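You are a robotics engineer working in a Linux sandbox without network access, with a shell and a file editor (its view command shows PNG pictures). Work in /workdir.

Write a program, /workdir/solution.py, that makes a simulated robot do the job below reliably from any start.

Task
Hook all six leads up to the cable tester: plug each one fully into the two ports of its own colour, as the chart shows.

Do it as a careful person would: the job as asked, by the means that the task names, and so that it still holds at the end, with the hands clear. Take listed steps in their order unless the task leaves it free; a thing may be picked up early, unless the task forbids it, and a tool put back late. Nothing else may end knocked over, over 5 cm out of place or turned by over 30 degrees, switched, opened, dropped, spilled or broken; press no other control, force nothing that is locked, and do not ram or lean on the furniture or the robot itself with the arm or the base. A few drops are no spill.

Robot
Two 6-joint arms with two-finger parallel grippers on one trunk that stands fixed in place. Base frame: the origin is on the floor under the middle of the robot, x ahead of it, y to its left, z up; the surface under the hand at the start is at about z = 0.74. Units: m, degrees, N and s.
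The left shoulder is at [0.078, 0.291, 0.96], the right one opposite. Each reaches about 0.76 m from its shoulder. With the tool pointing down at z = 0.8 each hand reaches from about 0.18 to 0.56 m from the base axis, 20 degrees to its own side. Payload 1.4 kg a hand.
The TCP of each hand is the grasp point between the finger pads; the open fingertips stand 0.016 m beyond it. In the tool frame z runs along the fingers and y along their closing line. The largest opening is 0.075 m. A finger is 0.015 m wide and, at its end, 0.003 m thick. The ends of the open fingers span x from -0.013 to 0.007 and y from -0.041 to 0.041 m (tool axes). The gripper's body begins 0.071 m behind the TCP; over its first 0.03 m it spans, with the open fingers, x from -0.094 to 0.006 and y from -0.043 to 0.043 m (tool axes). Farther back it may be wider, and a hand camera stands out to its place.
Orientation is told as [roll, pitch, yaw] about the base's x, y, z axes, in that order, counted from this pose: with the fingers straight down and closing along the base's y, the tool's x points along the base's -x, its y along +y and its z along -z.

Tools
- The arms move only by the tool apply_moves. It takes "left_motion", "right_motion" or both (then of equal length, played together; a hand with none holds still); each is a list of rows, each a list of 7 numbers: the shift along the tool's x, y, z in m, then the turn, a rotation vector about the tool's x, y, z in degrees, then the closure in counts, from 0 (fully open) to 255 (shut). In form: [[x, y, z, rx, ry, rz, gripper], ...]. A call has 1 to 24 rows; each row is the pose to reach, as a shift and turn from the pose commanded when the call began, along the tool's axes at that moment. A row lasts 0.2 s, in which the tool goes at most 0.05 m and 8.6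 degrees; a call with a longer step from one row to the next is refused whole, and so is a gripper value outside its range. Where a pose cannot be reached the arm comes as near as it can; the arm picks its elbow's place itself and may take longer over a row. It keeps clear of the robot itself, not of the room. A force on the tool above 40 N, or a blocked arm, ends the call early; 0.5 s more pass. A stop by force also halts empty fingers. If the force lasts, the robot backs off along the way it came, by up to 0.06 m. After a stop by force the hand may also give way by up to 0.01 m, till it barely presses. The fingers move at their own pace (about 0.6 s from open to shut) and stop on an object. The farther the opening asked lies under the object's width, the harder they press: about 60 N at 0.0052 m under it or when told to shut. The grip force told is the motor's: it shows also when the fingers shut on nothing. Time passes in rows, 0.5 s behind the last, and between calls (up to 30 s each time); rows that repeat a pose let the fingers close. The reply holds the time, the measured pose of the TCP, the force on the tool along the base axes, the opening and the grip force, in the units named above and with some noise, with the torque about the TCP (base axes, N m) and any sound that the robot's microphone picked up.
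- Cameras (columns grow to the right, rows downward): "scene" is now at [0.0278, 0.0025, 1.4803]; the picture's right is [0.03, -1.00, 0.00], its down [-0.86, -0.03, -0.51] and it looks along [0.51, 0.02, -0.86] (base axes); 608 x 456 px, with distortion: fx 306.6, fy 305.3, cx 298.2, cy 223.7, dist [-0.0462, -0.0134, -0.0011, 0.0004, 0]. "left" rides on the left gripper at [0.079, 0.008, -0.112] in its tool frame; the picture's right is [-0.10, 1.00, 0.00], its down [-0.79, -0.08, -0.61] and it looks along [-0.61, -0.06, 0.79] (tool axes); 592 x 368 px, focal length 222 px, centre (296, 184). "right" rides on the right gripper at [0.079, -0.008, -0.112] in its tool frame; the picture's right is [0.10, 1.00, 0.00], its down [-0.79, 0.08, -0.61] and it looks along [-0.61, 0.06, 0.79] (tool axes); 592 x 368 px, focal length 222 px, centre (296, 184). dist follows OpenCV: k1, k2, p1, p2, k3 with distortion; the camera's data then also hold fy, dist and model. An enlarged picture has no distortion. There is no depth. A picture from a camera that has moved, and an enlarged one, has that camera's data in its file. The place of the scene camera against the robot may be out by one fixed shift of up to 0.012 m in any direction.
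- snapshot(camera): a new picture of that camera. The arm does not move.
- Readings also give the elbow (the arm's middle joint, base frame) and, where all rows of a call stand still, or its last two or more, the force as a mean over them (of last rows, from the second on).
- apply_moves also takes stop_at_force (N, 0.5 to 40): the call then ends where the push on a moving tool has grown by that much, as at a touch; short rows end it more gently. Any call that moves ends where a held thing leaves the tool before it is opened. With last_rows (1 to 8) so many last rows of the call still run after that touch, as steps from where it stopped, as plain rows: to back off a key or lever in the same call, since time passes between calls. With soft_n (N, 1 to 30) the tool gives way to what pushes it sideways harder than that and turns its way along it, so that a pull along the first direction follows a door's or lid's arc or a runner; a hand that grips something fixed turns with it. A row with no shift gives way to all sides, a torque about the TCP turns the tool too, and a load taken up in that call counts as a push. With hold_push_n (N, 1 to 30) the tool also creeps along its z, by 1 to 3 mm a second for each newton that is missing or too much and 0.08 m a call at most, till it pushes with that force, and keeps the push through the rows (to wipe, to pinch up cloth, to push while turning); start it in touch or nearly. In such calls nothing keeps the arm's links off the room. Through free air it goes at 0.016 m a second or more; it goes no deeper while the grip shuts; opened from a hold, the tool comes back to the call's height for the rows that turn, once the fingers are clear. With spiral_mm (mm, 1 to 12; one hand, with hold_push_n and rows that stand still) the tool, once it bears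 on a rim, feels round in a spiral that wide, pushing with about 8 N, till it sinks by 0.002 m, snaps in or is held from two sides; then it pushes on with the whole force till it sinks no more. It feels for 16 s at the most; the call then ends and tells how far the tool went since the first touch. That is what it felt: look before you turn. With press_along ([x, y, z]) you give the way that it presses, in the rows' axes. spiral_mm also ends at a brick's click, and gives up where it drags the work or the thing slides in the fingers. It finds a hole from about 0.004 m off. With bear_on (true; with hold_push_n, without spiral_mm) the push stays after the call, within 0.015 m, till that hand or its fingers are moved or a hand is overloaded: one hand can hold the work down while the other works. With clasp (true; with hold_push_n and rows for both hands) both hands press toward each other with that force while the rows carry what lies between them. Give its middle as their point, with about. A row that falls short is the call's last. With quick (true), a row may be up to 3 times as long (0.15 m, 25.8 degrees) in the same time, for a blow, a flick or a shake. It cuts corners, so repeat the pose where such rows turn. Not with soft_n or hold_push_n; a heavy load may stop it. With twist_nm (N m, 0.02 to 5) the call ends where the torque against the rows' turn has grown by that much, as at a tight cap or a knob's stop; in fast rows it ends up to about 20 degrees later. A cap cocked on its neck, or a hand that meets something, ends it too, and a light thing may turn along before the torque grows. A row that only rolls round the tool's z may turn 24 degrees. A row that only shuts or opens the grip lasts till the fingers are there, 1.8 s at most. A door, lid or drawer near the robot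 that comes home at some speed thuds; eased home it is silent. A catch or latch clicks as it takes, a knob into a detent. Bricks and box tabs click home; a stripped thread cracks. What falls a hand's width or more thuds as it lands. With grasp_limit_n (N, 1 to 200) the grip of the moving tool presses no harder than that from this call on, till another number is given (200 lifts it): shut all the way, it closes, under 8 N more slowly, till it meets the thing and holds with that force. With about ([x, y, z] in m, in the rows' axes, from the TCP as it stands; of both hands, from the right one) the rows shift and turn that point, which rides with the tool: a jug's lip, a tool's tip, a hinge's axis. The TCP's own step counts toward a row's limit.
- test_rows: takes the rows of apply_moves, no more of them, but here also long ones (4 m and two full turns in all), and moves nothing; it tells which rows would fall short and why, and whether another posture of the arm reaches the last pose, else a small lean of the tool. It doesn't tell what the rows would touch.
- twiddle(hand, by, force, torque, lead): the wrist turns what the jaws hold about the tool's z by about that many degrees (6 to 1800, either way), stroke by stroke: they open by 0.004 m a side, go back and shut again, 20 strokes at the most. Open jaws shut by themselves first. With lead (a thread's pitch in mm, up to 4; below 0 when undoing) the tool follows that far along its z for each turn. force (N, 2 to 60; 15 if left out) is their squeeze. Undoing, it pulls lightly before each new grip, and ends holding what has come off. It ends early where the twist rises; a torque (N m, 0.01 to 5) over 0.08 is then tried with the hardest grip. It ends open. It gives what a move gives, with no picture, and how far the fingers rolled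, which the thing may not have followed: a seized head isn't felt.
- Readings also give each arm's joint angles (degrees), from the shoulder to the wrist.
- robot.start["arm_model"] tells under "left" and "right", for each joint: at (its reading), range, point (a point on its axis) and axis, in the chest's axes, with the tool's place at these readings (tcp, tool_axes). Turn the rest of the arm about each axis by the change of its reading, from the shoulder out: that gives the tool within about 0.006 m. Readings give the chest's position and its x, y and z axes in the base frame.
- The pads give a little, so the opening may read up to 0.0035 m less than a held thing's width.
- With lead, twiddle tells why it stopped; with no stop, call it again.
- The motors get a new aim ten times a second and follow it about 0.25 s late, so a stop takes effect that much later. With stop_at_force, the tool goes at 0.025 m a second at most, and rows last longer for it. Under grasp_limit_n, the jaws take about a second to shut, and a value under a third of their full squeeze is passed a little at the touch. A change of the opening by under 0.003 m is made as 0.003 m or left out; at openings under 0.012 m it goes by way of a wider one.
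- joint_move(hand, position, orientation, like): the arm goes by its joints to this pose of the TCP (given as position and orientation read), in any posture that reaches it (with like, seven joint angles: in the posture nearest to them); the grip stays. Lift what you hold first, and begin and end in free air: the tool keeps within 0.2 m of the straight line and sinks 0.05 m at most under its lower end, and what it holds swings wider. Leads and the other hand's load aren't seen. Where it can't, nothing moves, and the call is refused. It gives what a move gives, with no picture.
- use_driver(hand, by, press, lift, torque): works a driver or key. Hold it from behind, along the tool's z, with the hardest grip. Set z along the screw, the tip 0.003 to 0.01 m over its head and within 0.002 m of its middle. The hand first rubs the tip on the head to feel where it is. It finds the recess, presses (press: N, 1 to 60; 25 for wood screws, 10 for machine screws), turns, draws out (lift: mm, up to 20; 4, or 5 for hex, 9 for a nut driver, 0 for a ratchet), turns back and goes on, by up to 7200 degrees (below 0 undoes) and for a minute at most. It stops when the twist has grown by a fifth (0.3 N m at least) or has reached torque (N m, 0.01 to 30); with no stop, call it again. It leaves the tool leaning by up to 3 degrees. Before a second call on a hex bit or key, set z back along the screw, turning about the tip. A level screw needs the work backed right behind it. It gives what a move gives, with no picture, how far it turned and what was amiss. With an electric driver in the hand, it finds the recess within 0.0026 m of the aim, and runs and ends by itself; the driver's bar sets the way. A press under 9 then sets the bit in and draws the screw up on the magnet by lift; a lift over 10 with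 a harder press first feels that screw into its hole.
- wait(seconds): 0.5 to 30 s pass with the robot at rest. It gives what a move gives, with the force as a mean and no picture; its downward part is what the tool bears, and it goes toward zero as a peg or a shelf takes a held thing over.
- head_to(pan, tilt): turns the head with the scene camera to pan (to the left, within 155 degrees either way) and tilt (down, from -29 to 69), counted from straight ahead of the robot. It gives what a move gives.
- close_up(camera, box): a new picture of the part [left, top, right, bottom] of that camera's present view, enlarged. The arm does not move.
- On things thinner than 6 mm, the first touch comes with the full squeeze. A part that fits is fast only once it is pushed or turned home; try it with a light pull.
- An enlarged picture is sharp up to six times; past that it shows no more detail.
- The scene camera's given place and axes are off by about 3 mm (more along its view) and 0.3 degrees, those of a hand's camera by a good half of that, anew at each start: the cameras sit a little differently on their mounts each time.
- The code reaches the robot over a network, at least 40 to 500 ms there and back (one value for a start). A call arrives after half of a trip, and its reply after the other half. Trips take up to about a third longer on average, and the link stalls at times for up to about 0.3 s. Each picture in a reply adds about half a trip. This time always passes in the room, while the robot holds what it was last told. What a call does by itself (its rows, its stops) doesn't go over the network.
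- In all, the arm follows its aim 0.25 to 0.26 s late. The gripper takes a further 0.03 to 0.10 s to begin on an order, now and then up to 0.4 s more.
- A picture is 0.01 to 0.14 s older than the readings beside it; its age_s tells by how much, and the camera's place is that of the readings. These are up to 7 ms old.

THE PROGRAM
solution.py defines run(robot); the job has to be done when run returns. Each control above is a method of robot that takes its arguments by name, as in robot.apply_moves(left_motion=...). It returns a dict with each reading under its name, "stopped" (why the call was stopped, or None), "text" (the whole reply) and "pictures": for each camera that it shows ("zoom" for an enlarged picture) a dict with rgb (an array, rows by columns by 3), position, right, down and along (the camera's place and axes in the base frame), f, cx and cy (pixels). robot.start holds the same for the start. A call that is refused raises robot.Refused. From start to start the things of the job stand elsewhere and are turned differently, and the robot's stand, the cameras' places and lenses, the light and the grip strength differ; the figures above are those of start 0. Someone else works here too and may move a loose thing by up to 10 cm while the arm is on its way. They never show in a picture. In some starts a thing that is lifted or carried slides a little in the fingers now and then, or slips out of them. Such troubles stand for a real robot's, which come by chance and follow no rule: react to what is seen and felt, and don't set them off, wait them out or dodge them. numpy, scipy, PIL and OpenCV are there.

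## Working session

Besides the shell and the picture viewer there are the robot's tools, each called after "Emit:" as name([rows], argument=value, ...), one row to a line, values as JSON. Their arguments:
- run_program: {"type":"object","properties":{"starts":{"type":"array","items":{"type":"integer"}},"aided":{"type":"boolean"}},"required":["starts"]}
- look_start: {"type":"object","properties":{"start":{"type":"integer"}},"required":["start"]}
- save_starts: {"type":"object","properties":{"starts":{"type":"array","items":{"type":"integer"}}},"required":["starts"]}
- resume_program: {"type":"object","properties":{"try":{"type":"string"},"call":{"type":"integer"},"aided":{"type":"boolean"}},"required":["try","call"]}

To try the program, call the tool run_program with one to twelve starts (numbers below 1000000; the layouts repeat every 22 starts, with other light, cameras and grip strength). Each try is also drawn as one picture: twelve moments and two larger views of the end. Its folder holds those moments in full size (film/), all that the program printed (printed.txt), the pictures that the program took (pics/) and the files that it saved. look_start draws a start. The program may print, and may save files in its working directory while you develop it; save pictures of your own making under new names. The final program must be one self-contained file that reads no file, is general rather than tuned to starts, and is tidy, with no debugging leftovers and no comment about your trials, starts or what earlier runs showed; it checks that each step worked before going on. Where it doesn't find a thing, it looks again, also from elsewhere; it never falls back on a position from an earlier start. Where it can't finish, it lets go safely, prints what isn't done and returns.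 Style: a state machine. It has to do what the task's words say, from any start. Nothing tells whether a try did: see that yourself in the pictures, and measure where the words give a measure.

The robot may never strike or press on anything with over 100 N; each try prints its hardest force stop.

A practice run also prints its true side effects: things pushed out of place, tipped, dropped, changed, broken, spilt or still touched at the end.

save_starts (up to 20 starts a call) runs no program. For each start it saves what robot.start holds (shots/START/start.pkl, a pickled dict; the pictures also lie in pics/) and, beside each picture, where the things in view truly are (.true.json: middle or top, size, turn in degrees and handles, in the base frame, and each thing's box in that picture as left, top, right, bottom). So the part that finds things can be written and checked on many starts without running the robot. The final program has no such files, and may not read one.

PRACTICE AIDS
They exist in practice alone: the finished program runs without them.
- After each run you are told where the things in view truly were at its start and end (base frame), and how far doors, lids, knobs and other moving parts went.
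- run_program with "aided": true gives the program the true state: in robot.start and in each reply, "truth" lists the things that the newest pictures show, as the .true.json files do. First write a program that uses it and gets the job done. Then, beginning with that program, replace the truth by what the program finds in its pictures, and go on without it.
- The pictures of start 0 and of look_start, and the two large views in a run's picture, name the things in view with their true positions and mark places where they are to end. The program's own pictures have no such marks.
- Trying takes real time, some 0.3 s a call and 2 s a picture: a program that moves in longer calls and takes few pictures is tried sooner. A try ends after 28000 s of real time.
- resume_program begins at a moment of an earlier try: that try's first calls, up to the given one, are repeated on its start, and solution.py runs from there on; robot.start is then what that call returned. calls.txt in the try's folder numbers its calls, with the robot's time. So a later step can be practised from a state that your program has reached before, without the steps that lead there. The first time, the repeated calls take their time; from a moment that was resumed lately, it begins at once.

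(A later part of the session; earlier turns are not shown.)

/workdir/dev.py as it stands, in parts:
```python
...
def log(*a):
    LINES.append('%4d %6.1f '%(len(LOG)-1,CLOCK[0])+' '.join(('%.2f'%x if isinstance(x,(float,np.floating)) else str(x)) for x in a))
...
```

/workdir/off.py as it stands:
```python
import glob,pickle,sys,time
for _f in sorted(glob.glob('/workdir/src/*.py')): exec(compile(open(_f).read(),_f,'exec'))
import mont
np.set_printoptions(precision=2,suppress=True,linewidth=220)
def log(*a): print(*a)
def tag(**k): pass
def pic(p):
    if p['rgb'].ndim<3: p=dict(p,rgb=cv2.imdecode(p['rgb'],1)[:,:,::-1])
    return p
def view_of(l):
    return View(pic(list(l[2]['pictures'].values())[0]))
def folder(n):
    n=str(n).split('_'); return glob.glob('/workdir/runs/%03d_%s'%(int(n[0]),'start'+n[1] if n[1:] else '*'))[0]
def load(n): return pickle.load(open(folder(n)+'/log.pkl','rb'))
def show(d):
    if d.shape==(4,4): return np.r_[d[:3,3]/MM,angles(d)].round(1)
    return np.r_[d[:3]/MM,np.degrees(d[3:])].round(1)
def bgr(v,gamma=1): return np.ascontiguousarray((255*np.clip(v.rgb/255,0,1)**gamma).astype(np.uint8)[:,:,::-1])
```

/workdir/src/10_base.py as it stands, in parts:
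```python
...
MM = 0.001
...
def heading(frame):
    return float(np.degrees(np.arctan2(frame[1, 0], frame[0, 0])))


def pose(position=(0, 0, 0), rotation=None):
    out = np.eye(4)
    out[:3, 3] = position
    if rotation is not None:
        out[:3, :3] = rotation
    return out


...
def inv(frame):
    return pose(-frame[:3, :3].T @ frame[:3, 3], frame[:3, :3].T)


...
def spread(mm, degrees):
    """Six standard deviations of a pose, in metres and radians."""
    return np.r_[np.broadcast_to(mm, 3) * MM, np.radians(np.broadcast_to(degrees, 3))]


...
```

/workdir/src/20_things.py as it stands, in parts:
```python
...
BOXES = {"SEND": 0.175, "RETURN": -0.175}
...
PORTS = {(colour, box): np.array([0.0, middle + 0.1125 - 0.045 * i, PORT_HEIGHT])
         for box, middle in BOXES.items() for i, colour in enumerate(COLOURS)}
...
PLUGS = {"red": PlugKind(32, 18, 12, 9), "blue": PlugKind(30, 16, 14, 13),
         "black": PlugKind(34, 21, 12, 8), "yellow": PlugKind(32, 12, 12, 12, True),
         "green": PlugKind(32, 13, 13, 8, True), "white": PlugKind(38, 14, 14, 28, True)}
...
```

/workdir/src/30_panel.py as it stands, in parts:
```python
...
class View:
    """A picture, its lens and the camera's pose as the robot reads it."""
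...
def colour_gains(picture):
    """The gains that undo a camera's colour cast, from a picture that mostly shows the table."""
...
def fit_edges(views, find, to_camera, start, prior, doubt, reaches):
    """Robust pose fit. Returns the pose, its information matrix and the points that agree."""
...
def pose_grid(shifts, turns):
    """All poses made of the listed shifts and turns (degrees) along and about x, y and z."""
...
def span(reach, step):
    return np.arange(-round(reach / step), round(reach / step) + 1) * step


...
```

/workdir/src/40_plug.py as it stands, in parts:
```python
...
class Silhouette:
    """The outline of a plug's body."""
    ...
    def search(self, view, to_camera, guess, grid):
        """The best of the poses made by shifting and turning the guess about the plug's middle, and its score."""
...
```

View /workdir/v/b.png

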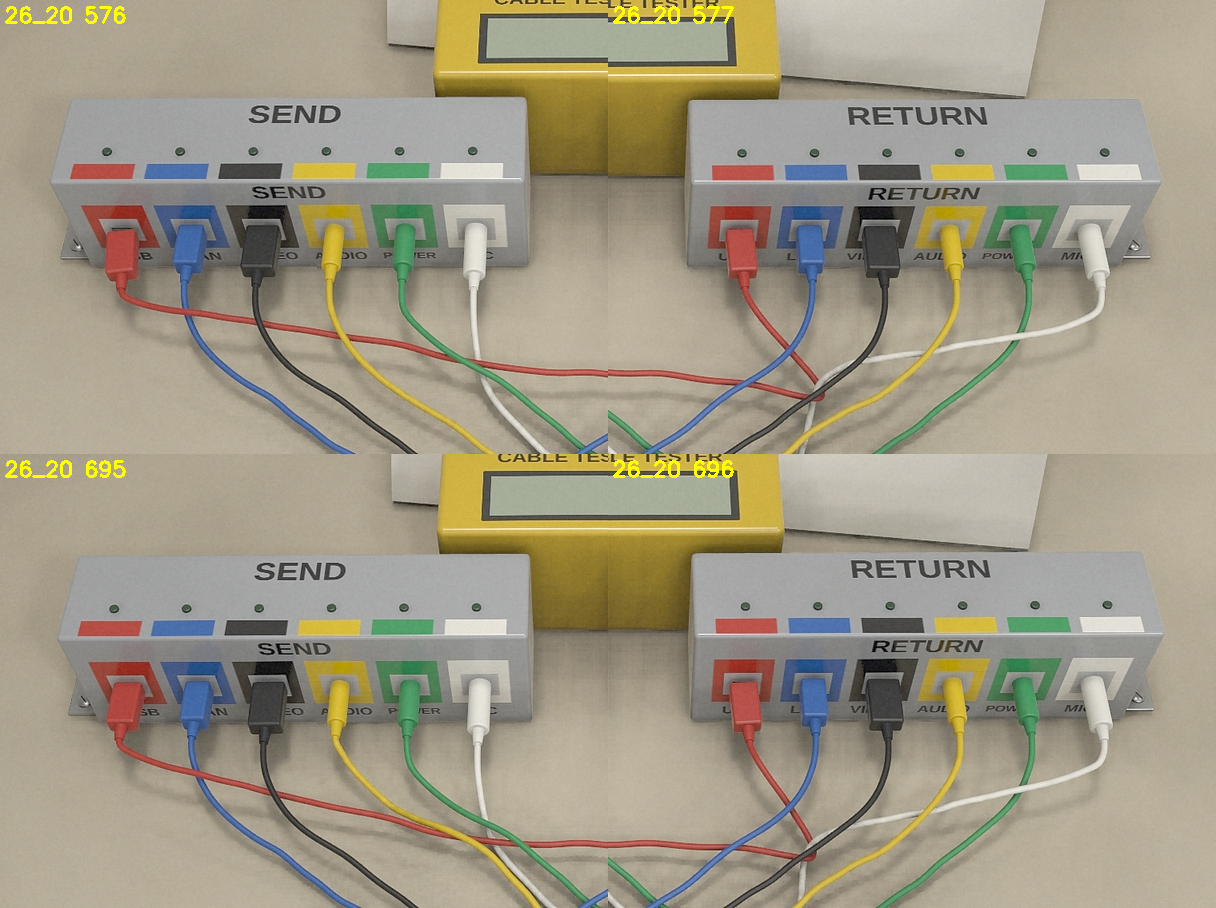

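```bash
cd /workdir && python3 - <<'E'
import glob,re,collections
import numpy as np
by=collections.defaultdict(list)
for f in sorted(glob.glob('runs/02[456]_*/log.txt')):
    last={}
    for l in open(f):
        m=re.search(r'gap (\w+) (\w+) (\S+) (\S+)',l)
        if m: last[m[1],m[2]]=(float(m[3]),float(m[4]))
    for k,v in last.items(): by[k].append((round(v[0]*2)/2,f.split('/')[1]))
for k,v in by.items():
    c=collections.Counter(a for a,_ in v)
    print(k,sorted(c.items()),[(a,b) for a,b in v if a>=1])
E
grep -l RESEAT runs/*/log.txt; grep -h -A14 RESEAT runs/*/log.txt | cut -c1-150 | sed 's/  */ /g' | head -60; cat src/20_things.py
```

```text
('black', 'RETURN') [(-0.5, 17), (0.0, 5), (0.5, 1)] []
('black', 'SEND') [(-0.5, 15), (0.0, 6), (0.5, 2)] []
('blue', 'RETURN') [(-1.0, 6), (-0.5, 17)] []
('blue', 'SEND') [(-0.5, 23)] []
('green', 'RETURN') [(-1.5, 5), (-1.0, 15), (-0.5, 1), (0.0, 2)] []
('green', 'SEND') [(-1.5, 3), (-1.0, 18), (-0.5, 1), (0.0, 1)] []
('red', 'RETURN') [(-0.5, 1), (0.0, 14), (0.5, 5), (1.0, 1), (1.5, 1), (2.0, 1)] [(1.5, '025_start51'), (1.0, '026_start18'), (2.0, '026_start20')]
('red', 'SEND') [(-0.5, 2), (0.0, 17), (0.5, 3), (2.0, 1)] [(2.0, '025_start53')]
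('white', 'RETURN') [(-1.0, 5), (-0.5, 14), (0.0, 4)] []
('white', 'SEND') [(-1.0, 5), (-0.5, 17), (0.5, 1)] []
('yellow', 'RETURN') [(-1.5, 5), (-1.0, 12), (-0.5, 6)] []
('yellow', 'SEND') [(-1.5, 3), (-1.0, 12), (-0.5, 8)] []
# --------------------------------------------------------------------------
# The things of the job. The world frame is the tester's: its origin lies on
# the table, midway along the front of the two boxes; x goes into the ports.
# --------------------------------------------------------------------------

COLOURS = ("red", "blue", "black", "yellow", "green", "white")
BOXES = {"SEND": 0.175, "RETURN": -0.175}
BOX_WIDTH, BOX_HEIGHT, BOX_DEPTH = 0.286, 0.088, 0.1
PORT_HEIGHT = 0.042
CABLE_LENGTH = 0.47
TABLE_HEIGHT = 0.74
BEHIND_BOXES = np.array([[0.07, -0.32, 0.0], [0.3, 0.32, 0.12]])    # the tester's own case and the chart
PORTS = {(colour, box): np.array([0.0, middle + 0.1125 - 0.045 * i, PORT_HEIGHT])
         for box, middle in BOXES.items() for i, colour in enumerate(COLOURS)}
PAINT = {"red": (150, 42, 38), "blue": (42, 70, 130), "black": (42, 40, 40),
         "yellow": (160, 130, 35), "green": (42, 115, 60), "white": (165, 160, 158),
         "grey": (108, 108, 113), "plate": (138, 138, 143),
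         "table": (135, 123, 105), "finger": (50, 48, 48)}
# The saturations between which a colour begins to count: as a rule, and on a plug's face that glare has paled.
VIVID = {"red": (0.22, 0.44), "blue": (0.09, 0.25), "green": (0.09, 0.25), "yellow": (0.27, 0.43)}
PALE = {"red": (0.13, 0.24), "blue": (0.0, 0.09), "green": (0.02, 0.11), "yellow": (0.19, 0.31)}


class PlugKind:
    """A plug's shape. Its frame sits at the body's front, x along the pin."""

    def __init__(self, length, width, height, pin, is_round=False):
        self.length, self.width, self.height, self.pin = np.array([length, width, height, pin]) * MM
        self.is_round = is_round
        bevel = (0.8 if is_round else 1.5) * MM
        turn = np.linspace(0, 2 * np.pi, 32, endpoint=False) + np.pi / 32
        ring = np.c_[0 * turn, np.cos(turn), np.sin(turn)]
        core = (ring if is_round else np.sign(ring)) * (np.array([0, self.width, self.height]) / 2 - bevel)
        self.body = np.vstack([core + bevel * np.cos(a) * ring + [x + side * bevel * np.sin(a), 0, 0]
                               for x, side in ((-bevel, 1), (bevel - self.length, -1))
                               for a in np.radians([0, 25, 55, 90])])
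        self.sleeve = np.vstack([ring * 3.9 * MM - [self.length, 0, 0],
                                 ring * 3.0 * MM - [self.length + 10 * MM, 0, 0]])
        self.middle = np.array([-self.length / 2, 0, 0])
        self.tail = np.array([-self.length - 10 * MM, 0, 0])


PLUGS = {"red": PlugKind(32, 18, 12, 9), "blue": PlugKind(30, 16, 14, 13),
         "black": PlugKind(34, 21, 12, 8), "yellow": PlugKind(32, 12, 12, 12, True),
         "green": PlugKind(32, 13, 13, 8, True), "white": PlugKind(38, 14, 14, 28, True)}
SIDEWAYS = {colour: PlugKind(*np.array([kind.length, kind.height, kind.width, kind.pin]) / MM)
            for colour, kind in PLUGS.items() if not kind.is_round}


def other_box(box):
    return next(name for name in BOXES if name != box)


def box_block(box):
    """The lowest and the highest corner of a box."""
    return np.array([[0, BOXES[box] - BOX_WIDTH / 2, 0], [BOX_DEPTH, BOXES[box] + BOX_WIDTH / 2, BOX_HEIGHT]])


def plug_block(colour, box):
    """The lowest and the highest corner of a plug that sits in its port."""
    kind = PLUGS[colour]
    half = np.array([0, kind.width, kind.height]) / 2
    return PORTS[colour, box] + np.array([kind.tail - half, half])


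def corners(block):
    return np.stack(np.meshgrid(*block.T), -1).reshape(-1, 3)
```

```bash
cd /workdir && python3 - <<'E'
from off import *
for r in ('25_53','25_51','25_44'):
    L=load(r); prev=None
    print(r)
    for i,l in enumerate(L):
        if 'move' in l[3]: mv=l[3]['move'][0],l[3]['move'][4]
        t=l[2].get('truth')
        if not t or 'to_camera' not in l[3]: continue
        ts=[]
        for j in (i-2,i-1,i):
            ts+=L[j][2].get('truth') or []
        if prev is None and r=='25_53': print([x for x in ts if 'red' in str(x.get('name'))][:2])
        s=sorted({(tuple(x.get('middle',x.get('top'))),x.get('turn')) for x in ts if 'red' in str(x.get('name')) and 'plug' in str(x.get('name'))})
        s=[a for a in s if a[0][2]>0.775]
        if s!=prev: print(i,s, mv if 'move' in l[3] else '')
        prev=s
E
```

```text
25_53
[{'name': 'red lead', 'centre': [0.33, -0.027, 0.742], 'corners': [[0.448, -0.062, 0.746], [0.452, -0.01, 0.746], [0.229, -0.001, 0.742], [0.228, -0.042, 0.742]], 'top_z': 0.746}, {'name': 'red plug', 'centre': [0.476, -0.012, 0.746], 'size': [0.018, 0.012, 0.051], 'yaw': -94.0, 'tilt': 90, 'foot_top_z': [0.74, 0.752]}]Traceback (most recent call last):
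  File "<stdin>", line 13, in <module>
TypeError: 'NoneType' object is not iterable
```

```bash
cd /workdir && cat > t35.py <<'E'
from off import *
for r in sys.argv[1:]:
    L=load(r); prev=None; mv=None
    print(r)
    for i,l in enumerate(L):
        if 'to_camera' in l[3]:
            ts=[]
            for j in (i-2,i-1,i): ts+=L[j][2].get('truth') or []
            s=sorted({(tuple(x['centre']),x.get('yaw')) for x in ts if x['name']=='red plug'})
            s=[a for a in s if a[0][2]>0.775]
            if s!=prev: print(' ',i,s,'after',mv)
            prev=s
        if 'move' in l[3]: mv=l[3]['move'][0],l[3]['move'][4]
E
python3 t35.py 25_53 25_51 25_44; cat src/50_arm.py src/40_plug.py
```

```text
25_53
  25 [] after None
  57 [((0.538, -0.063, 0.782), -90.0)] after (('red', 'RETURN'), 'plug')
  202 [((0.538, -0.062, 0.782), -90.0), ((0.539, 0.287, 0.782), -90.0)] after (('red', 'SEND'), 'plug')
  240 [((0.537, 0.289, 0.782), -95.0), ((0.538, -0.062, 0.783), -91.0)] after (('white', 'RETURN'), 'plug')
  271 [((0.537, 0.288, 0.782), -92.0), ((0.538, -0.062, 0.782), -91.0)] after (('blue', 'RETURN'), 'plug')
  301 [((0.537, 0.288, 0.782), -91.0), ((0.538, -0.062, 0.782), -91.0)] after (('green', 'SEND'), 'plug')
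  400 [((0.537, 0.288, 0.782), -91.0), ((0.538, -0.062, 0.781), -91.0)] after (('yellow', 'RETURN'), 'plug')
  428 [((0.537, 0.288, 0.781), -91.0), ((0.538, -0.062, 0.781), -91.0)] after (('yellow', 'RETURN'), 'plug')
  447 [((0.537, 0.287, 0.781), -91.0), ((0.538, -0.062, 0.781), -91.0)] after (('black', 'SEND'), 'lift')
25_51
  25 [] after None
  129 [((0.538, -0.013, 0.782), -90.0)] after (('red', 'RETURN'), 'plug')
  268 [((0.538, -0.013, 0.782), -89.0)] after (('red', 'SEND'), 'slide')
  385 [((0.537, -0.011, 0.783), -95.0)] after (('green', 'SEND'), 'plug')
  431 [((0.537, -0.011, 0.782), -95.0)] after (('red', 'SEND'), 'tug')
  463 [((0.537, -0.011, 0.782), -94.0)] after (('red', 'SEND'), 'tug')
  653 [((0.537, -0.011, 0.781), -94.0)] after (('black', 'SEND'), 'plug')
  780 [((0.537, -0.011, 0.781), -94.0), ((0.538, 0.337, 0.782), -89.0)] after (('red', 'SEND'), 'plug')
25_44
  25 [] after None
  93 [((0.538, -0.012, 0.782), -90.0)] after (('red', 'RETURN'), 'plug')
  200 [((0.538, -0.012, 0.782), -90.0), ((0.538, 0.338, 0.782), -90.0)] after (('red', 'SEND'), 'plug')
  234 [((0.538, -0.012, 0.782), -90.0), ((0.538, 0.337, 0.782), -90.0)] after (('white', 'RETURN'), 'plug')
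  264 [((0.538, -0.012, 0.782), -90.0), ((0.538, 0.337, 0.782), -89.0)] after (('blue', 'RETURN'), 'plug')
# --------------------------------------------------------------------------
# The arms. A hand's pose is that of its "pinch": the lowest corner of the
# fingertips, with x ahead and z up while the tool leans as it does for plugging.
# --------------------------------------------------------------------------

JOINTS = [0, 1, 3, 4, 5, 6]
FINGERS_DOWN = np.diag([-1.0, 1.0, -1.0])
LEAN = 40.0
PINCH = pose([0.007, 0.0, 0.016], (euler(pitch=-LEAN) @ FINGERS_DOWN).T)
FULL_OPENING = 0.075
DEAD_BAND = np.radians([0.21, 0.33, 0.1, 0.7, 0.55, 0.6])   # command to joint
BACKLASH = np.radians([0.15, 0, 0, 0, 0, 0])                # reading to joint
STIFFNESS = np.array([350, 350, 350, 12, 12, 12])           # N m per radian
LEAST_BEND = np.radians(27)                                 # of the elbow, for work
MOST_ACROSS = np.radians(61)                                # of the arm, in front of the trunk
STAND = np.array([[-0.3, -0.55, 0.0], [0.2, 0.55, 0.865]])  # the robot's own, with a margin
HAND_RADIUS = 0.056
BODY_CORNERS = apply(inv(PINCH), corners(np.array([[-0.094, -0.043, -0.101], [0.006, 0.043, -0.071]])))
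RUN_UP = np.radians([0.9, 1.3, 0.6, 2.1, 1.8, 1.8])         # more than any joint's dead band
END_MARGIN = np.radians(3)
SLACK_LIMIT = np.radians([1.2, 1.5, 1.5, 4, 4, 4])
FINGER = np.array([[-34, 17.5, 39.7], [-18.3, 7.7, 21.3], [-1.9, 2.9, 1.8], [0, 1.5, 0],
                   [1, -0.1, 1.2], [7.3, -0.2, 8.6], [8.9, 0.3, 39]]) * MM


def finger_outline(opening):
    """The two fingers' edges as the hand's camera sees them."""
    chain = FINGER + [0, opening / 2, 0]
    return Outline([(a, b, "finger", "table", int(np.linalg.norm(b - a) / (1.5 * MM)) - 2)
                    for side in (chain, chain[::-1] * [1, -1, 1]) for a, b in zip(side[1:], side)])


def hand_points(opening):
    """Points on the fingers, under the gripper's body and under the camera, in the pinch's frame."""
    finger = np.vstack([np.array([[-55, 22, 67]]) * MM, FINGER, np.array([[12, 8, 90], [0, 1.5, 0]]) * MM])
    finger = along_line(finger, 6 * MM) + [0, opening / 2, 0]
    body = patch(np.linspace(-0.055, 0.021, 6), np.linspace(-0.043, 0.043, 9))
    body[:, 2] = 0.114 + 0.85 * body[:, 0]
    camera = patch([-0.15, -0.135, -0.12], [-0.02, -0.007, 0.007, 0.02]) + [0, 0, 0.035]
    return np.vstack([finger, finger * [1, -1, 1], body, camera])


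class Link:
    """The robot, with its newest readings and the sounds that it has heard."""

    def __init__(self, robot):
        self.robot = robot
        self.readings = robot.start
        self.sounds = ""
        self.gains = {camera: colour_gains(picture) for camera, picture in robot.start["pictures"].items()}

    def call(self, control, **arguments):
        reply = getattr(self.robot, control)(**arguments)
        if "left_position" in reply:
            self.readings = reply
        self.sounds += str(reply.get("heard") or "")
        return reply

    def snapshot(self, camera):
        return View(self.call("snapshot", camera=camera)["pictures"][camera], self.gains[camera])

    def close_up(self, camera, box):
        return View(self.call("close_up", camera=camera, box=box)["pictures"]["zoom"], self.gains[camera])


class Chain:
    """An arm's kinematics: joint angles in radians to the pinch in the base frame."""

    def __init__(self, start, side):
        model = start["arm_model"][side]
        chest = pose(start["chest position"], Rotation.from_matrix(np.array(start["chest axes"]).T).as_matrix())
        self.home = np.radians(model["at"])[JOINTS]
        self.limits = np.radians(model["range"])[JOINTS]
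        self.limits[2, 0] = max(self.limits[2, 0], np.radians(16))
        self.points = apply(chest, np.array(model["point"])[JOINTS])
        self.axes = unit(np.array(model["axis"])[JOINTS] @ chest[:3, :3].T)
        tool = pose(model["tcp"], Rotation.from_matrix(np.array(model["tool_axes"]).T).as_matrix())
        self.end = chest @ tool @ PINCH

    def motion(self, joints):
        """The pinch's pose, and its motion along its own axes per turn of each joint."""
        frame, points, axes = np.eye(4), [], []
        for point, axis, turn in zip(self.points, self.axes, joints - self.home):
            points.append(apply(frame, point))
            axes.append(frame[:3, :3] @ axis)
            rotation = rot(axis * turn)
            frame = frame @ pose(point - rotation @ point, rotation)
        frame = frame @ self.end
        swing = np.cross(axes, frame[:3, 3] - np.array(points))
        return frame, np.hstack([swing @ frame[:3, :3], axes @ frame[:3, :3]]).T

    def forward(self, joints):
        return self.motion(joints)[0]

    def facing(self, point):
        """A bent posture turned toward a point, for a search of joint angles to start from."""
        way = point - self.points[0]
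        return np.r_[np.arctan2(way[1], way[0]) * self.axes[0, 2], np.radians([30, 80, 40, 90, 0])]

    def solve(self, target, seed, errors=0.0, margin=0.0):
        """Joint angles for a pose of the pinch, and whether they reach it. At a joint's end, position goes first."""
        joints, scale = np.array(seed), np.array([1, 1, 1, 0.2, 0.2, 0.2])
        low, high = (self.limits + [margin, -margin]).T

        def best_step(slope, miss, weights):
            weighted = slope.T * weights ** 2
            return np.linalg.solve(weighted @ slope + (weights[-1] / 20) ** 2 * np.eye(6), weighted @ miss)

        for _ in range(25):
            joints = np.clip(joints, low, high)
            frame, slope = self.motion(joints + errors)
            miss = offset(frame, target)
            step = best_step(slope, miss, scale)
            free = np.where(step < 0, joints > low, joints < high)
            if not free.all():
                step = best_step(slope * free, miss, scale ** 2)
            if np.abs(step).max() < 5e-5:
                break
            joints = joints + step * min(1, 0.3 / np.abs(step).max())
        return np.clip(joints, low, high), np.linalg.norm(miss * scale) < 0.5 * MM


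class Arm:
    """An arm that learns from its camera how its true pose differs from its readings."""

    def __init__(self, link, side):
        start = link.robot.start
        self.link, self.side = link, side
        self.outward = 1 if side == "left" else -1
        self.chain = Chain(start, side)
        self.lens = View(start["pictures"][side])
        self.read_mount = inv(self.chain.end) @ self.lens.read
        self.mount = self.read_mount.copy()
        self.base = np.eye(4)
        self.errors = np.zeros(12)
        self.doubt = np.diag(np.r_[spread(7, 0.7), np.radians([2.5] * 6)] ** 2)
        self.play = np.zeros(6)
        self.joints = self.chain.home.copy()
        self.command = self.chain.home.copy()
        self.sag = np.zeros(6)      # how far the joints trail their commands beyond the dead band
        self.opening = FULL_OPENING

    # -- Where the hand is

    def reading(self, name):
        return self.link.readings[f"{self.side}_{name}"]

    def note_readings(self):
        """Returns the joint angles as read; the joints themselves trail them by their backlash."""
        tool = pose(self.reading("position"), euler(*self.reading("orientation")) @ FINGERS_DOWN)
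        read = self.chain.solve(tool @ PINCH, np.radians(self.reading("joint angles"))[JOINTS])[0]
        self.joints = np.clip(self.joints, read - BACKLASH, read + BACKLASH)
        return read

    def note_view(self, view):
        read = self.chain.solve(view.read @ inv(self.read_mount), self.joints)[0]
        self.joints = np.clip(self.joints, read - BACKLASH, read + BACKLASH)
        return view

    def modelled(self, joints, errors):
        return nudged(self.base, errors[:6]) @ self.chain.forward(joints + errors[6:])

    @property
    def pinch(self):
        return nudged(self.modelled(self.joints, self.errors), self.play)

    @property
    def camera(self):
        return self.pinch @ self.mount

    def joints_for(self, target, seed=None):
        """The readings at which the pinch truly has this pose, and whether there are any."""
        goal = inv(nudged(self.base, self.errors[:6])) @ target @ inv(nudged(np.eye(4), self.play))
        return self.chain.solve(goal, self.joints if seed is None else seed, self.errors[6:], END_MARGIN)

    def reaches(self, target):
        """Whether the hand can work in this pose, with a bent elbow and clear of the robot's stand."""
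        joints, reached = self.joints_for(target, self.chain.facing(apply(inv(self.base), target[:3, 3])))
        pinch = self.chain.forward(joints)
        bulges = apply(pinch, np.vstack([BODY_CORNERS, self.mount[:3, 3]]))
        way = pinch[:2, 3] - self.chain.points[0, :2]
        return (reached and joints[2] > LEAST_BEND and np.arctan2(-self.outward * way[1], way[0]) < MOST_ACROSS
                and pinch[0, 3] > STAND[1, 0] + HAND_RADIUS
                and not np.all((STAND[0] < bulges) & (bulges < STAND[1]), axis=1).any())

    def learn(self, seen, information):
        """Kalman update of the base and joint errors from a pose that the camera measured."""
        expected = self.modelled(self.joints, self.errors)
        slope = np.stack([offset(expected, self.modelled(self.joints, self.errors + d)) / 1e-5
                          for d in np.eye(12) * 1e-5], 1)
        slack = np.diag(spread(1.2, 0.2) ** 2)
        noise = np.linalg.inv(information + np.diag(spread(50, 20) ** -2.0)) + slack
        self.doubt += np.diag(np.r_[spread(0.1, 0.01), np.radians([0.02] * 6)] ** 2)
        gain = self.doubt @ slope.T @ np.linalg.inv(slope @ self.doubt @ slope.T + noise)
        self.errors += gain @ offset(expected, seen)
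        self.doubt -= gain @ slope @ self.doubt
        self.play = slack @ np.linalg.solve(noise, offset(self.modelled(self.joints, self.errors), seen))

    def look(self, learn=True):
        """The pinch's pose by the ports in a new picture, or None if it shows too little of them."""
        view, prior = self.note_view(self.link.snapshot(self.side)), self.pinch
        unsure = self.doubt[11, 11] > np.radians(2) ** 2
        doubt = spread(15, 5) if unsure else spread(5, 1.5)
        for search in ((True,) if unsure else (False, True)):
            start = search_camera(view, self.camera) @ inv(self.mount) if search else prior
            seen, information, agreeing = fit_edges([view], PORT_OUTLINE.find, lambda p: inv(p @ self.mount),
                                                    start, prior, doubt, (7, 4, 2))
            if len(agreeing) >= (150 if search else 70) and np.all(np.abs(offset(prior, seen)) < 3 * doubt):
                tag(prior=prior, seen=seen, n=len(agreeing), mount=self.mount)
                if search or np.abs(offset(prior, seen)[:3]).max() > 4 * MM: log("  look", search, len(agreeing), show(offset(prior, seen)))
                if learn:
                    self.learn(seen, information)
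                return self.pinch if learn else seen
        log("  look failed", len(agreeing), show(prior))
        return None

    def zoom(self, point, power):
        """A close-up round a point given in the pinch's frame."""
        box = self.lens.box_around(self.lens.project(apply(inv(self.mount), point)), power)
        return self.note_view(self.link.close_up(self.side, box))

    def find_mount(self):
        """Finds the camera's true place on the hand from the outline of the open fingers."""
        outline = finger_outline(self.reading("gripper_width"))
        pixels, normals = outline.seen(self.lens, inv(self.read_mount))
        view = self.link.close_up(self.side, self.lens.box_around(pixels.mean(0), 2.2))
        choices = pose_grid([span(0.008, 0.001), span(0.008, 0.001), span(0.008, 0.002)], [0, 0, 0]) @ inv(self.read_mount)
        pixels, light = view.project_each(choices, outline.points), log_colour(view.rgb.mean(2))
        contrast = sample(light, pixels + 3 * normals) - sample(light, pixels - 3 * normals)
        start = inv(choices[np.argmax(np.clip(contrast, 0, 0.6).sum(1))])
        mount, _, agreeing = fit_edges([view], outline.find, inv, start, self.read_mount, spread(4, 0.1), (4, 2))
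        log("mount", self.side, show(offset(self.read_mount, mount)), len(agreeing), len(outline.points))
        if len(agreeing) < 0.6 * len(outline.points):
            return False
        self.mount = mount
        return True

    # -- Moving

    def play_rows(self, commands, **options):
        """Commands these joint angles in steps that the robot accepts. False if it fell short."""
        path, last = [], self.command
        for command in np.clip(commands, *(self.chain.limits + np.radians([0.5, -0.5])).T):
            step = offset(self.chain.forward(last), self.chain.forward(command))
            count = int(max(np.linalg.norm(step[:3]) / 0.04, np.degrees(np.linalg.norm(step[3:])) / 8.0)) + 1
            path += list(np.linspace(last, command, count + 1)[1:])
            last = command
        closure = float(255 * np.clip(1 - self.opening / FULL_OPENING, 0, 1))
        for first in range(0, len(path), 24):
            part = path[first:first + 24]
            origin, *tools = (self.chain.forward(command) @ inv(PINCH) for command in [self.command] + part)
            steps = [offset(origin, tool) for tool in tools]
            rows = [[*map(float, step[:3]), *map(float, np.degrees(step[3:])), closure] for step in steps]
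            reply = self.link.call("apply_moves", **{f"{self.side}_motion": rows}, **options)
            stopped = reply["stopped"] or "out of reach" in reply["text"]
            for command in part:
                self.joints = np.clip(self.joints, command - DEAD_BAND, command + DEAD_BAND)
            read = self.note_readings()
            self.command = read if stopped else part[-1]
            if stopped:
                return False
        return True

    def follow(self, targets, loads=None, **options):
        """Goes through true poses, one to a row, each with a force and torque to exert there."""
        commands, last = [], self.joints
        lead = np.clip(self.command - self.sag - self.joints, -DEAD_BAND, DEAD_BAND)
        for target, load in zip(targets, np.zeros((len(targets), 6)) if loads is None else loads):
            goal = self.joints_for(target, last)[0]
            lead = np.clip(lead + 6 * (goal - last), -DEAD_BAND, DEAD_BAND)
            commands.append(goal + self.sag + lead + self.chain.motion(goal)[1].T @ load / STIFFNESS)
            last = goal
        return self.play_rows(commands, **options)

    def move(self, *targets, pace=0.03, **options):
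        """Moves the pinch in straight lines through true poses and lets it come to rest."""
        path, last = [], self.pinch
        for target in targets:
            step = offset(last, target)
            count = int(max(np.linalg.norm(step[:3]), 0.25 * np.linalg.norm(step[3:])) / pace) + 1
            path += [nudged(last, step * (i + 1) / count) for i in range(count)]
            last = target
        return self.follow(path + path[-1:], **options)

    def lower(self, target):
        """Goes down to a pose, or as far as the table and what lies on it allow."""
        self.move(shifted(target, 0.016 * UP), shifted(target, 0.011 * UP), pace=0.008)
        for _ in range(2):
            if self.move(target, pace=0.0022, stop_at_force=9) or self.pinch[2, 3] < target[2, 3] + 4 * MM:
                break

    def settle(self, target):
        """Comes up to a pose with every joint's friction taken up toward the ports, and learns the sag there."""
        goal = self.joints_for(target)[0]
        travel = goal - self.joints_for(shifted(target, [-7 * MM, 0, 0]), goal)[0]
        lead = np.sign(travel) * DEAD_BAND
        run_up = np.sign(travel) * np.maximum(RUN_UP, np.abs(travel) + 2 * DEAD_BAND)
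        if self.play_rows([goal + self.sag + lead - share * run_up for share in (1, 1, 0.6, 0.3, 0.1, 0, 0)]):
            self.sag = self.command - lead - self.joints

    def grip(self, opening):
        self.opening = opening
        self.play_rows([self.command])

    def take_up_slack(self):
        """In free air the joints are near the robot's command, so a kept one that is far off is stale."""
        if np.any(np.abs(self.command - self.joints) > SLACK_LIMIT):
            log("  SLACK", np.degrees(self.command - self.joints))
            self.command, self.sag = self.joints.copy(), np.zeros(6)

    def swing_to(self, aim):
        """Goes by the joints to a pose of the base frame."""
        tool, joints = aim @ inv(PINCH), self.chain.solve(aim, self.chain.facing(aim[:3, 3]))[0]
        stopped = self.link.call("joint_move", hand=self.side, position=tool[:3, 3].tolist(),
                                 orientation=angles(tool[:3, :3] @ FINGERS_DOWN).tolist(),
                                 like=np.insert(np.degrees(joints), 2, 0.0).tolist())["stopped"]
        read = self.note_readings()
        self.command, self.sag = read if stopped else joints, np.zeros(6)
        return not stopped

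    def park(self):
        return self.swing_to(pose([0.25, 0.5 * self.outward, 1.0], euler(pitch=LEAN)))


# --------------------------------------------------------------------------
# A plug's pose from its outline in a hand camera's picture
# --------------------------------------------------------------------------

def inside(polygon, pixels, margin):
    hull = cv2.convexHull(polygon.astype(np.float32))
    return np.array([cv2.pointPolygonTest(hull, (float(x), float(y)), True) > -margin for x, y in pixels])


class Silhouette:
    """The outline of a plug's body."""

    def __init__(self, colour, kinds=PLUGS, glare=0.6):
        self.colour, self.kind, self.glare = colour, kinds[colour], glare

    def rim(self, view, to_camera):
        """Model points spread evenly along the outline, their pixels and outward normals."""
        pixels = view.project(apply(to_camera, self.kind.body))
        hull = cv2.convexHull(pixels.astype(np.float32), returnPoints=False)[:, 0]
        hull = np.r_[hull, hull[0]]
        sides = np.diff(pixels[hull], axis=0)
        run = np.r_[0, np.cumsum(np.linalg.norm(sides, axis=1))]
        places = (np.arange(96) + 0.5) / 96 * run[-1]
        points = np.stack([np.interp(places, run, column) for column in self.kind.body[hull].T], 1)
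        way = unit(sides[np.searchsorted(run, places) - 1])
        pixels = view.project(apply(to_camera, points))
        tail = np.vstack([self.kind.sleeve, self.kind.sleeve - [0.015, 0, 0]])
        free = ~inside(view.project(apply(to_camera, tail)), pixels, 2)
        return points[free], pixels[free], np.c_[way[:, 1], -way[:, 0]][free]

    def contrast(self, inner, outer):
        """How much two colours look like the plug and something else next to it, from 0 to 1."""
        if self.colour not in ("black", "white"):
            inner, outer = (hue_likeness(side, self.colour, self.glare) for side in (inner, outer))
            return np.maximum(inner - outer, 0)
        inner, outer = log_colour(inner), log_colour(outer)
        step = (outer - inner).max(-1) if self.colour == "black" else (inner - outer).max(-1)
        return ramp(step, 0.05, 0.45) * (1 - ramp(np.ptp(inner, axis=-1), 0.25, 0.4))

    def find(self, view, to_camera, reach):
        points, pixels, normals = self.rim(view, to_camera)
        along = np.arange(-reach - 3, reach + 3.01, 0.5)
        profile = sample(view.rgb, pixels[:, None] + along[None, :, None] * normals[:, None])
        end = len(along) - 6
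        inner, outer = (sum(profile[:, 6 + k:end + k] for k in side * np.array([2, 3, 4, 5])) / 4 for side in (-1, 1))
        sharp = np.linalg.norm(log_colour(inner) - log_colour(outer), axis=-1)
        score = self.contrast(inner, outer)
        keep = np.flatnonzero((score.max(1) > 0.3) & view.holds(pixels, 4))
        best = (score * sharp).argmax(1)[keep]
        place = along[best + 6] + edge_centres(profile[keep[:, None], best[:, None] + np.arange(13)])
        return Edges(view, points[keep], pixels[keep] + place[:, None] * normals[keep], normals[keep],
                     score.max(1)[keep])

    def search(self, view, to_camera, guess, grid):
        """The best of the poses made by shifting and turning the guess about the plug's middle, and its score."""
        points, _, normals = self.rim(view, to_camera @ guess)
        choices = guess @ pose(self.kind.middle) @ grid @ pose(-self.kind.middle)
        pixels = view.project_each(to_camera @ choices, points)
        lengths = np.linalg.norm(pixels - np.roll(pixels, 1, axis=1), axis=2)
        lengths = np.minimum(lengths / np.median(lengths), 1.5)
        across = normals * 0.9 * MM * view.focal[0] / (to_camera @ guess)[2, 3]
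        scores = (self.contrast(sample(view.rgb, pixels - across), sample(view.rgb, pixels + across)) * lengths).mean(1)
        best = np.argmax(scores - 6 * np.linalg.norm(grid[:, :3, 3], axis=1))
        return choices[best], scores[best]

    def fit(self, view, to_camera, guess, grid, doubt):
        """The plug's pose, and the share of its outline that the picture bears out."""
        start, _ = self.search(view, to_camera, guess, grid)
        plug, _, agreeing = fit_edges([view], self.find, lambda p: to_camera @ p, start, guess, doubt, (8, 5, 3, 2))
        tag(mount=inv(to_camera), guess=guess, fit=plug, colour=self.colour)
        return plug, len(agreeing) / len(self.rim(view, to_camera @ plug)[0])
```

```bash
cd /workdir && cat > t36.py <<'E'
from off import *
import collections
log=lambda *a:None
import off; off.log=log
res=collections.defaultdict(list)
for d in sorted(glob.glob('runs/02[56]_*')):
    r=str(int(d[5:8]))+'_'+d.split('start')[1]; L=load(r)
    i=max(i for i,l in enumerate(L) if 'base' in l[3] and 'to_camera' not in l[3])
    gains=colour_gains(pic(L[0][2]['pictures']['scene']))
    V=lambda j:View(pic(list(L[j][2]['pictures'].values())[0]),gains)
    view=V(i-2); fronts=dict(zip(BOXES,(V(i-1),V(i)))); to_camera=inv(L[i][3]['base']@view.read)
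    for (colour,box),port in PORTS.items():
        grid=pose_grid([np.arange(-PLUGS[colour].pin,3*MM,0.5*MM),span(3*MM,0.5*MM),0],[0,0,span(9,1.5)])
        s=Silhouette(colour)
        p,score=s.search(fronts[box],to_camera,pose(port),grid)
        q,_,ag=fit_edges([fronts[box]],s.find,lambda p:to_camera@p,p,p,spread([2,1,0.05],[0.1,0.1,3]),(3,2))
        res[colour,box].append((r,-p[0,3]/MM,score,-q[0,3]/MM,heading(q),len(ag)))
pickle.dump(dict(res),open('gaps.pkl','wb'))
for k,v in res.items():
    a=np.array([x[1:] for x in v]); m=np.median(a,0)
    print(k,m,'mad',np.median(np.abs(a[:,2]-m[2])).round(2),'minscore',a[:,1].min().round(2),[(x[0],round(x[3],1),round(x[4])) for x in v if abs(x[3]-m[2])>0.5])
E
python3 t36.py | sed 's/np.float64//g'
```

```text
('red', 'SEND') [ 0.01  0.8   0.93  3.27 50.  ] mad 0.15 minscore 0.75 [('25_45', (1.5), 6), ('25_53', (2.7), 1), ('26_12', (1.6), 6), ('26_18', (2.1), 7)]
('blue', 'SEND') [-0.5   0.79  0.62  1.95 50.  ] mad 0.12 minscore 0.72 [('25_220002', (0.1), 2), ('25_45', (-0.0), 1), ('25_46', (-0.2), 0), ('26_11', (0.1), 2), ('26_12', (1.1), 2)]
('black', 'SEND') [-0.49  0.78 -0.2   0.49 65.  ] mad 0.16 minscore 0.67 [('25_47', (-0.8), 0)]
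('yellow', 'SEND') [-0.99  0.81 -0.16  1.11 51.  ] mad 0.07 minscore 0.74 []
('green', 'SEND') [-1.    0.82 -0.74  0.42 61.  ] mad 0.15 minscore 0.76 [('25_220002', (-0.2), 1)]
('white', 'SEND') [-0.5   0.91 -0.19 -0.11 72.  ] mad 0.06 minscore 0.84 [('25_44', (1.1), 0)]
('red', 'RETURN') [ 0.01  0.83  1.05 -0.57 46.  ] mad 0.1 minscore 0.68 [('25_51', (2.2), -3), ('26_18', (1.8), 0), ('26_20', (2.8), 4)]
('blue', 'RETURN') [-0.5   0.81  0.66 -1.06 43.  ] mad 0.17 minscore 0.7 [('25_220002', (0.0), -1), ('26_19', (-0.5), 0)]
('black', 'RETURN') [-0.5   0.78 -0.13 -0.74 66.  ] mad 0.06 minscore 0.72 []
('yellow', 'RETURN') [-0.99  0.83 -0.19 -0.47 43.  ] mad 0.06 minscore 0.79 []
('green', 'RETURN') [-1.    0.82 -0.67 -0.92 63.  ] mad 0.13 minscore 0.79 [('25_50', (-0.1), 0)]
('white', 'RETURN') [-0.49  0.83 -0.24 -0.75 59.  ] mad 0.07 minscore 0.49 [('25_53', (1.1), -1)]
```

```bash
cd /workdir && sed -i "s/x\['name'\]=='red plug'/x['name']==__import__('os').environ.get('C','red')+' plug'/" t35.py && C=white python3 t35.py 25_44 25_53 | cut -c1-150; python3 - <<'E'
import pickle,numpy as np
g=pickle.load(open('/workdir/gaps.pkl','rb'))
for c in ("red", "blue", "black", "yellow", "green", "white"):
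    print(c,[(a[0],round(float(a[3]-b[3]),1)) for a,b in zip(g[c,'SEND'],g[c,'RETURN']) if abs(a[3]-b[3])>0.45])
E
python3 - <<'E'
import glob,re,collections
by=collections.defaultdict(list)
for f in sorted(glob.glob('/workdir/runs/02[56]_*/log.txt')):
    snap=False
    for l in open(f):
        m=re.search(r'===== \d+ (\w+)',l)
        if m: c=m[1]
        if 'snap' in l: snap=True
        m=re.search(r'press to \S+ f (\S+)',l)
        if m and snap: by[c].append(int(m[1])); snap=False
for c,v in by.items(): print(c,sorted(collections.Counter(v).items()))
E
```

```text
25_44
  25 [] after None
  63 [((0.546, 0.113, 0.782), -90.0)] after (('white', 'SEND'), 'plug')
  234 [((0.546, -0.237, 0.782), -90.0), ((0.546, 0.112, 0.782), -90.0)] after (('white', 'RETURN'), 'plug')
  381 [((0.546, -0.238, 0.782), -89.0), ((0.546, 0.112, 0.782), -90.0)] after (('black', 'SEND'), 'slide')
  475 [((0.546, -0.238, 0.782), -90.0), ((0.546, 0.112, 0.782), -90.0)] after (('black', 'SEND'), 'tug')
25_53
  25 [] after None
  89 [((0.547, 0.062, 0.782), -90.0)] after (('white', 'SEND'), 'plug')
  240 [((0.545, -0.288, 0.782), -90.0), ((0.547, 0.062, 0.782), -90.0)] after (('white', 'RETURN'), 'plug')
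red [('25_51', -1.5), ('25_53', 1.2), ('26_20', -2.1)]
blue [('26_11', -0.7), ('26_12', 0.5), ('26_19', 1.1)]
black [('25_47', -0.7), ('25_52', -0.6), ('26_18', -0.6)]
yellow []
green []
white [('25_44', 0.9), ('25_53', -1.1)]
white [(20, 37), (26, 9)]
red [(20, 48)]
blue [(20, 46)]
green [(12, 1), (16, 4), (20, 39), (26, 2)]
yellow [(20, 44), (26, 1), (32, 1)]
black [(20, 46)]
```

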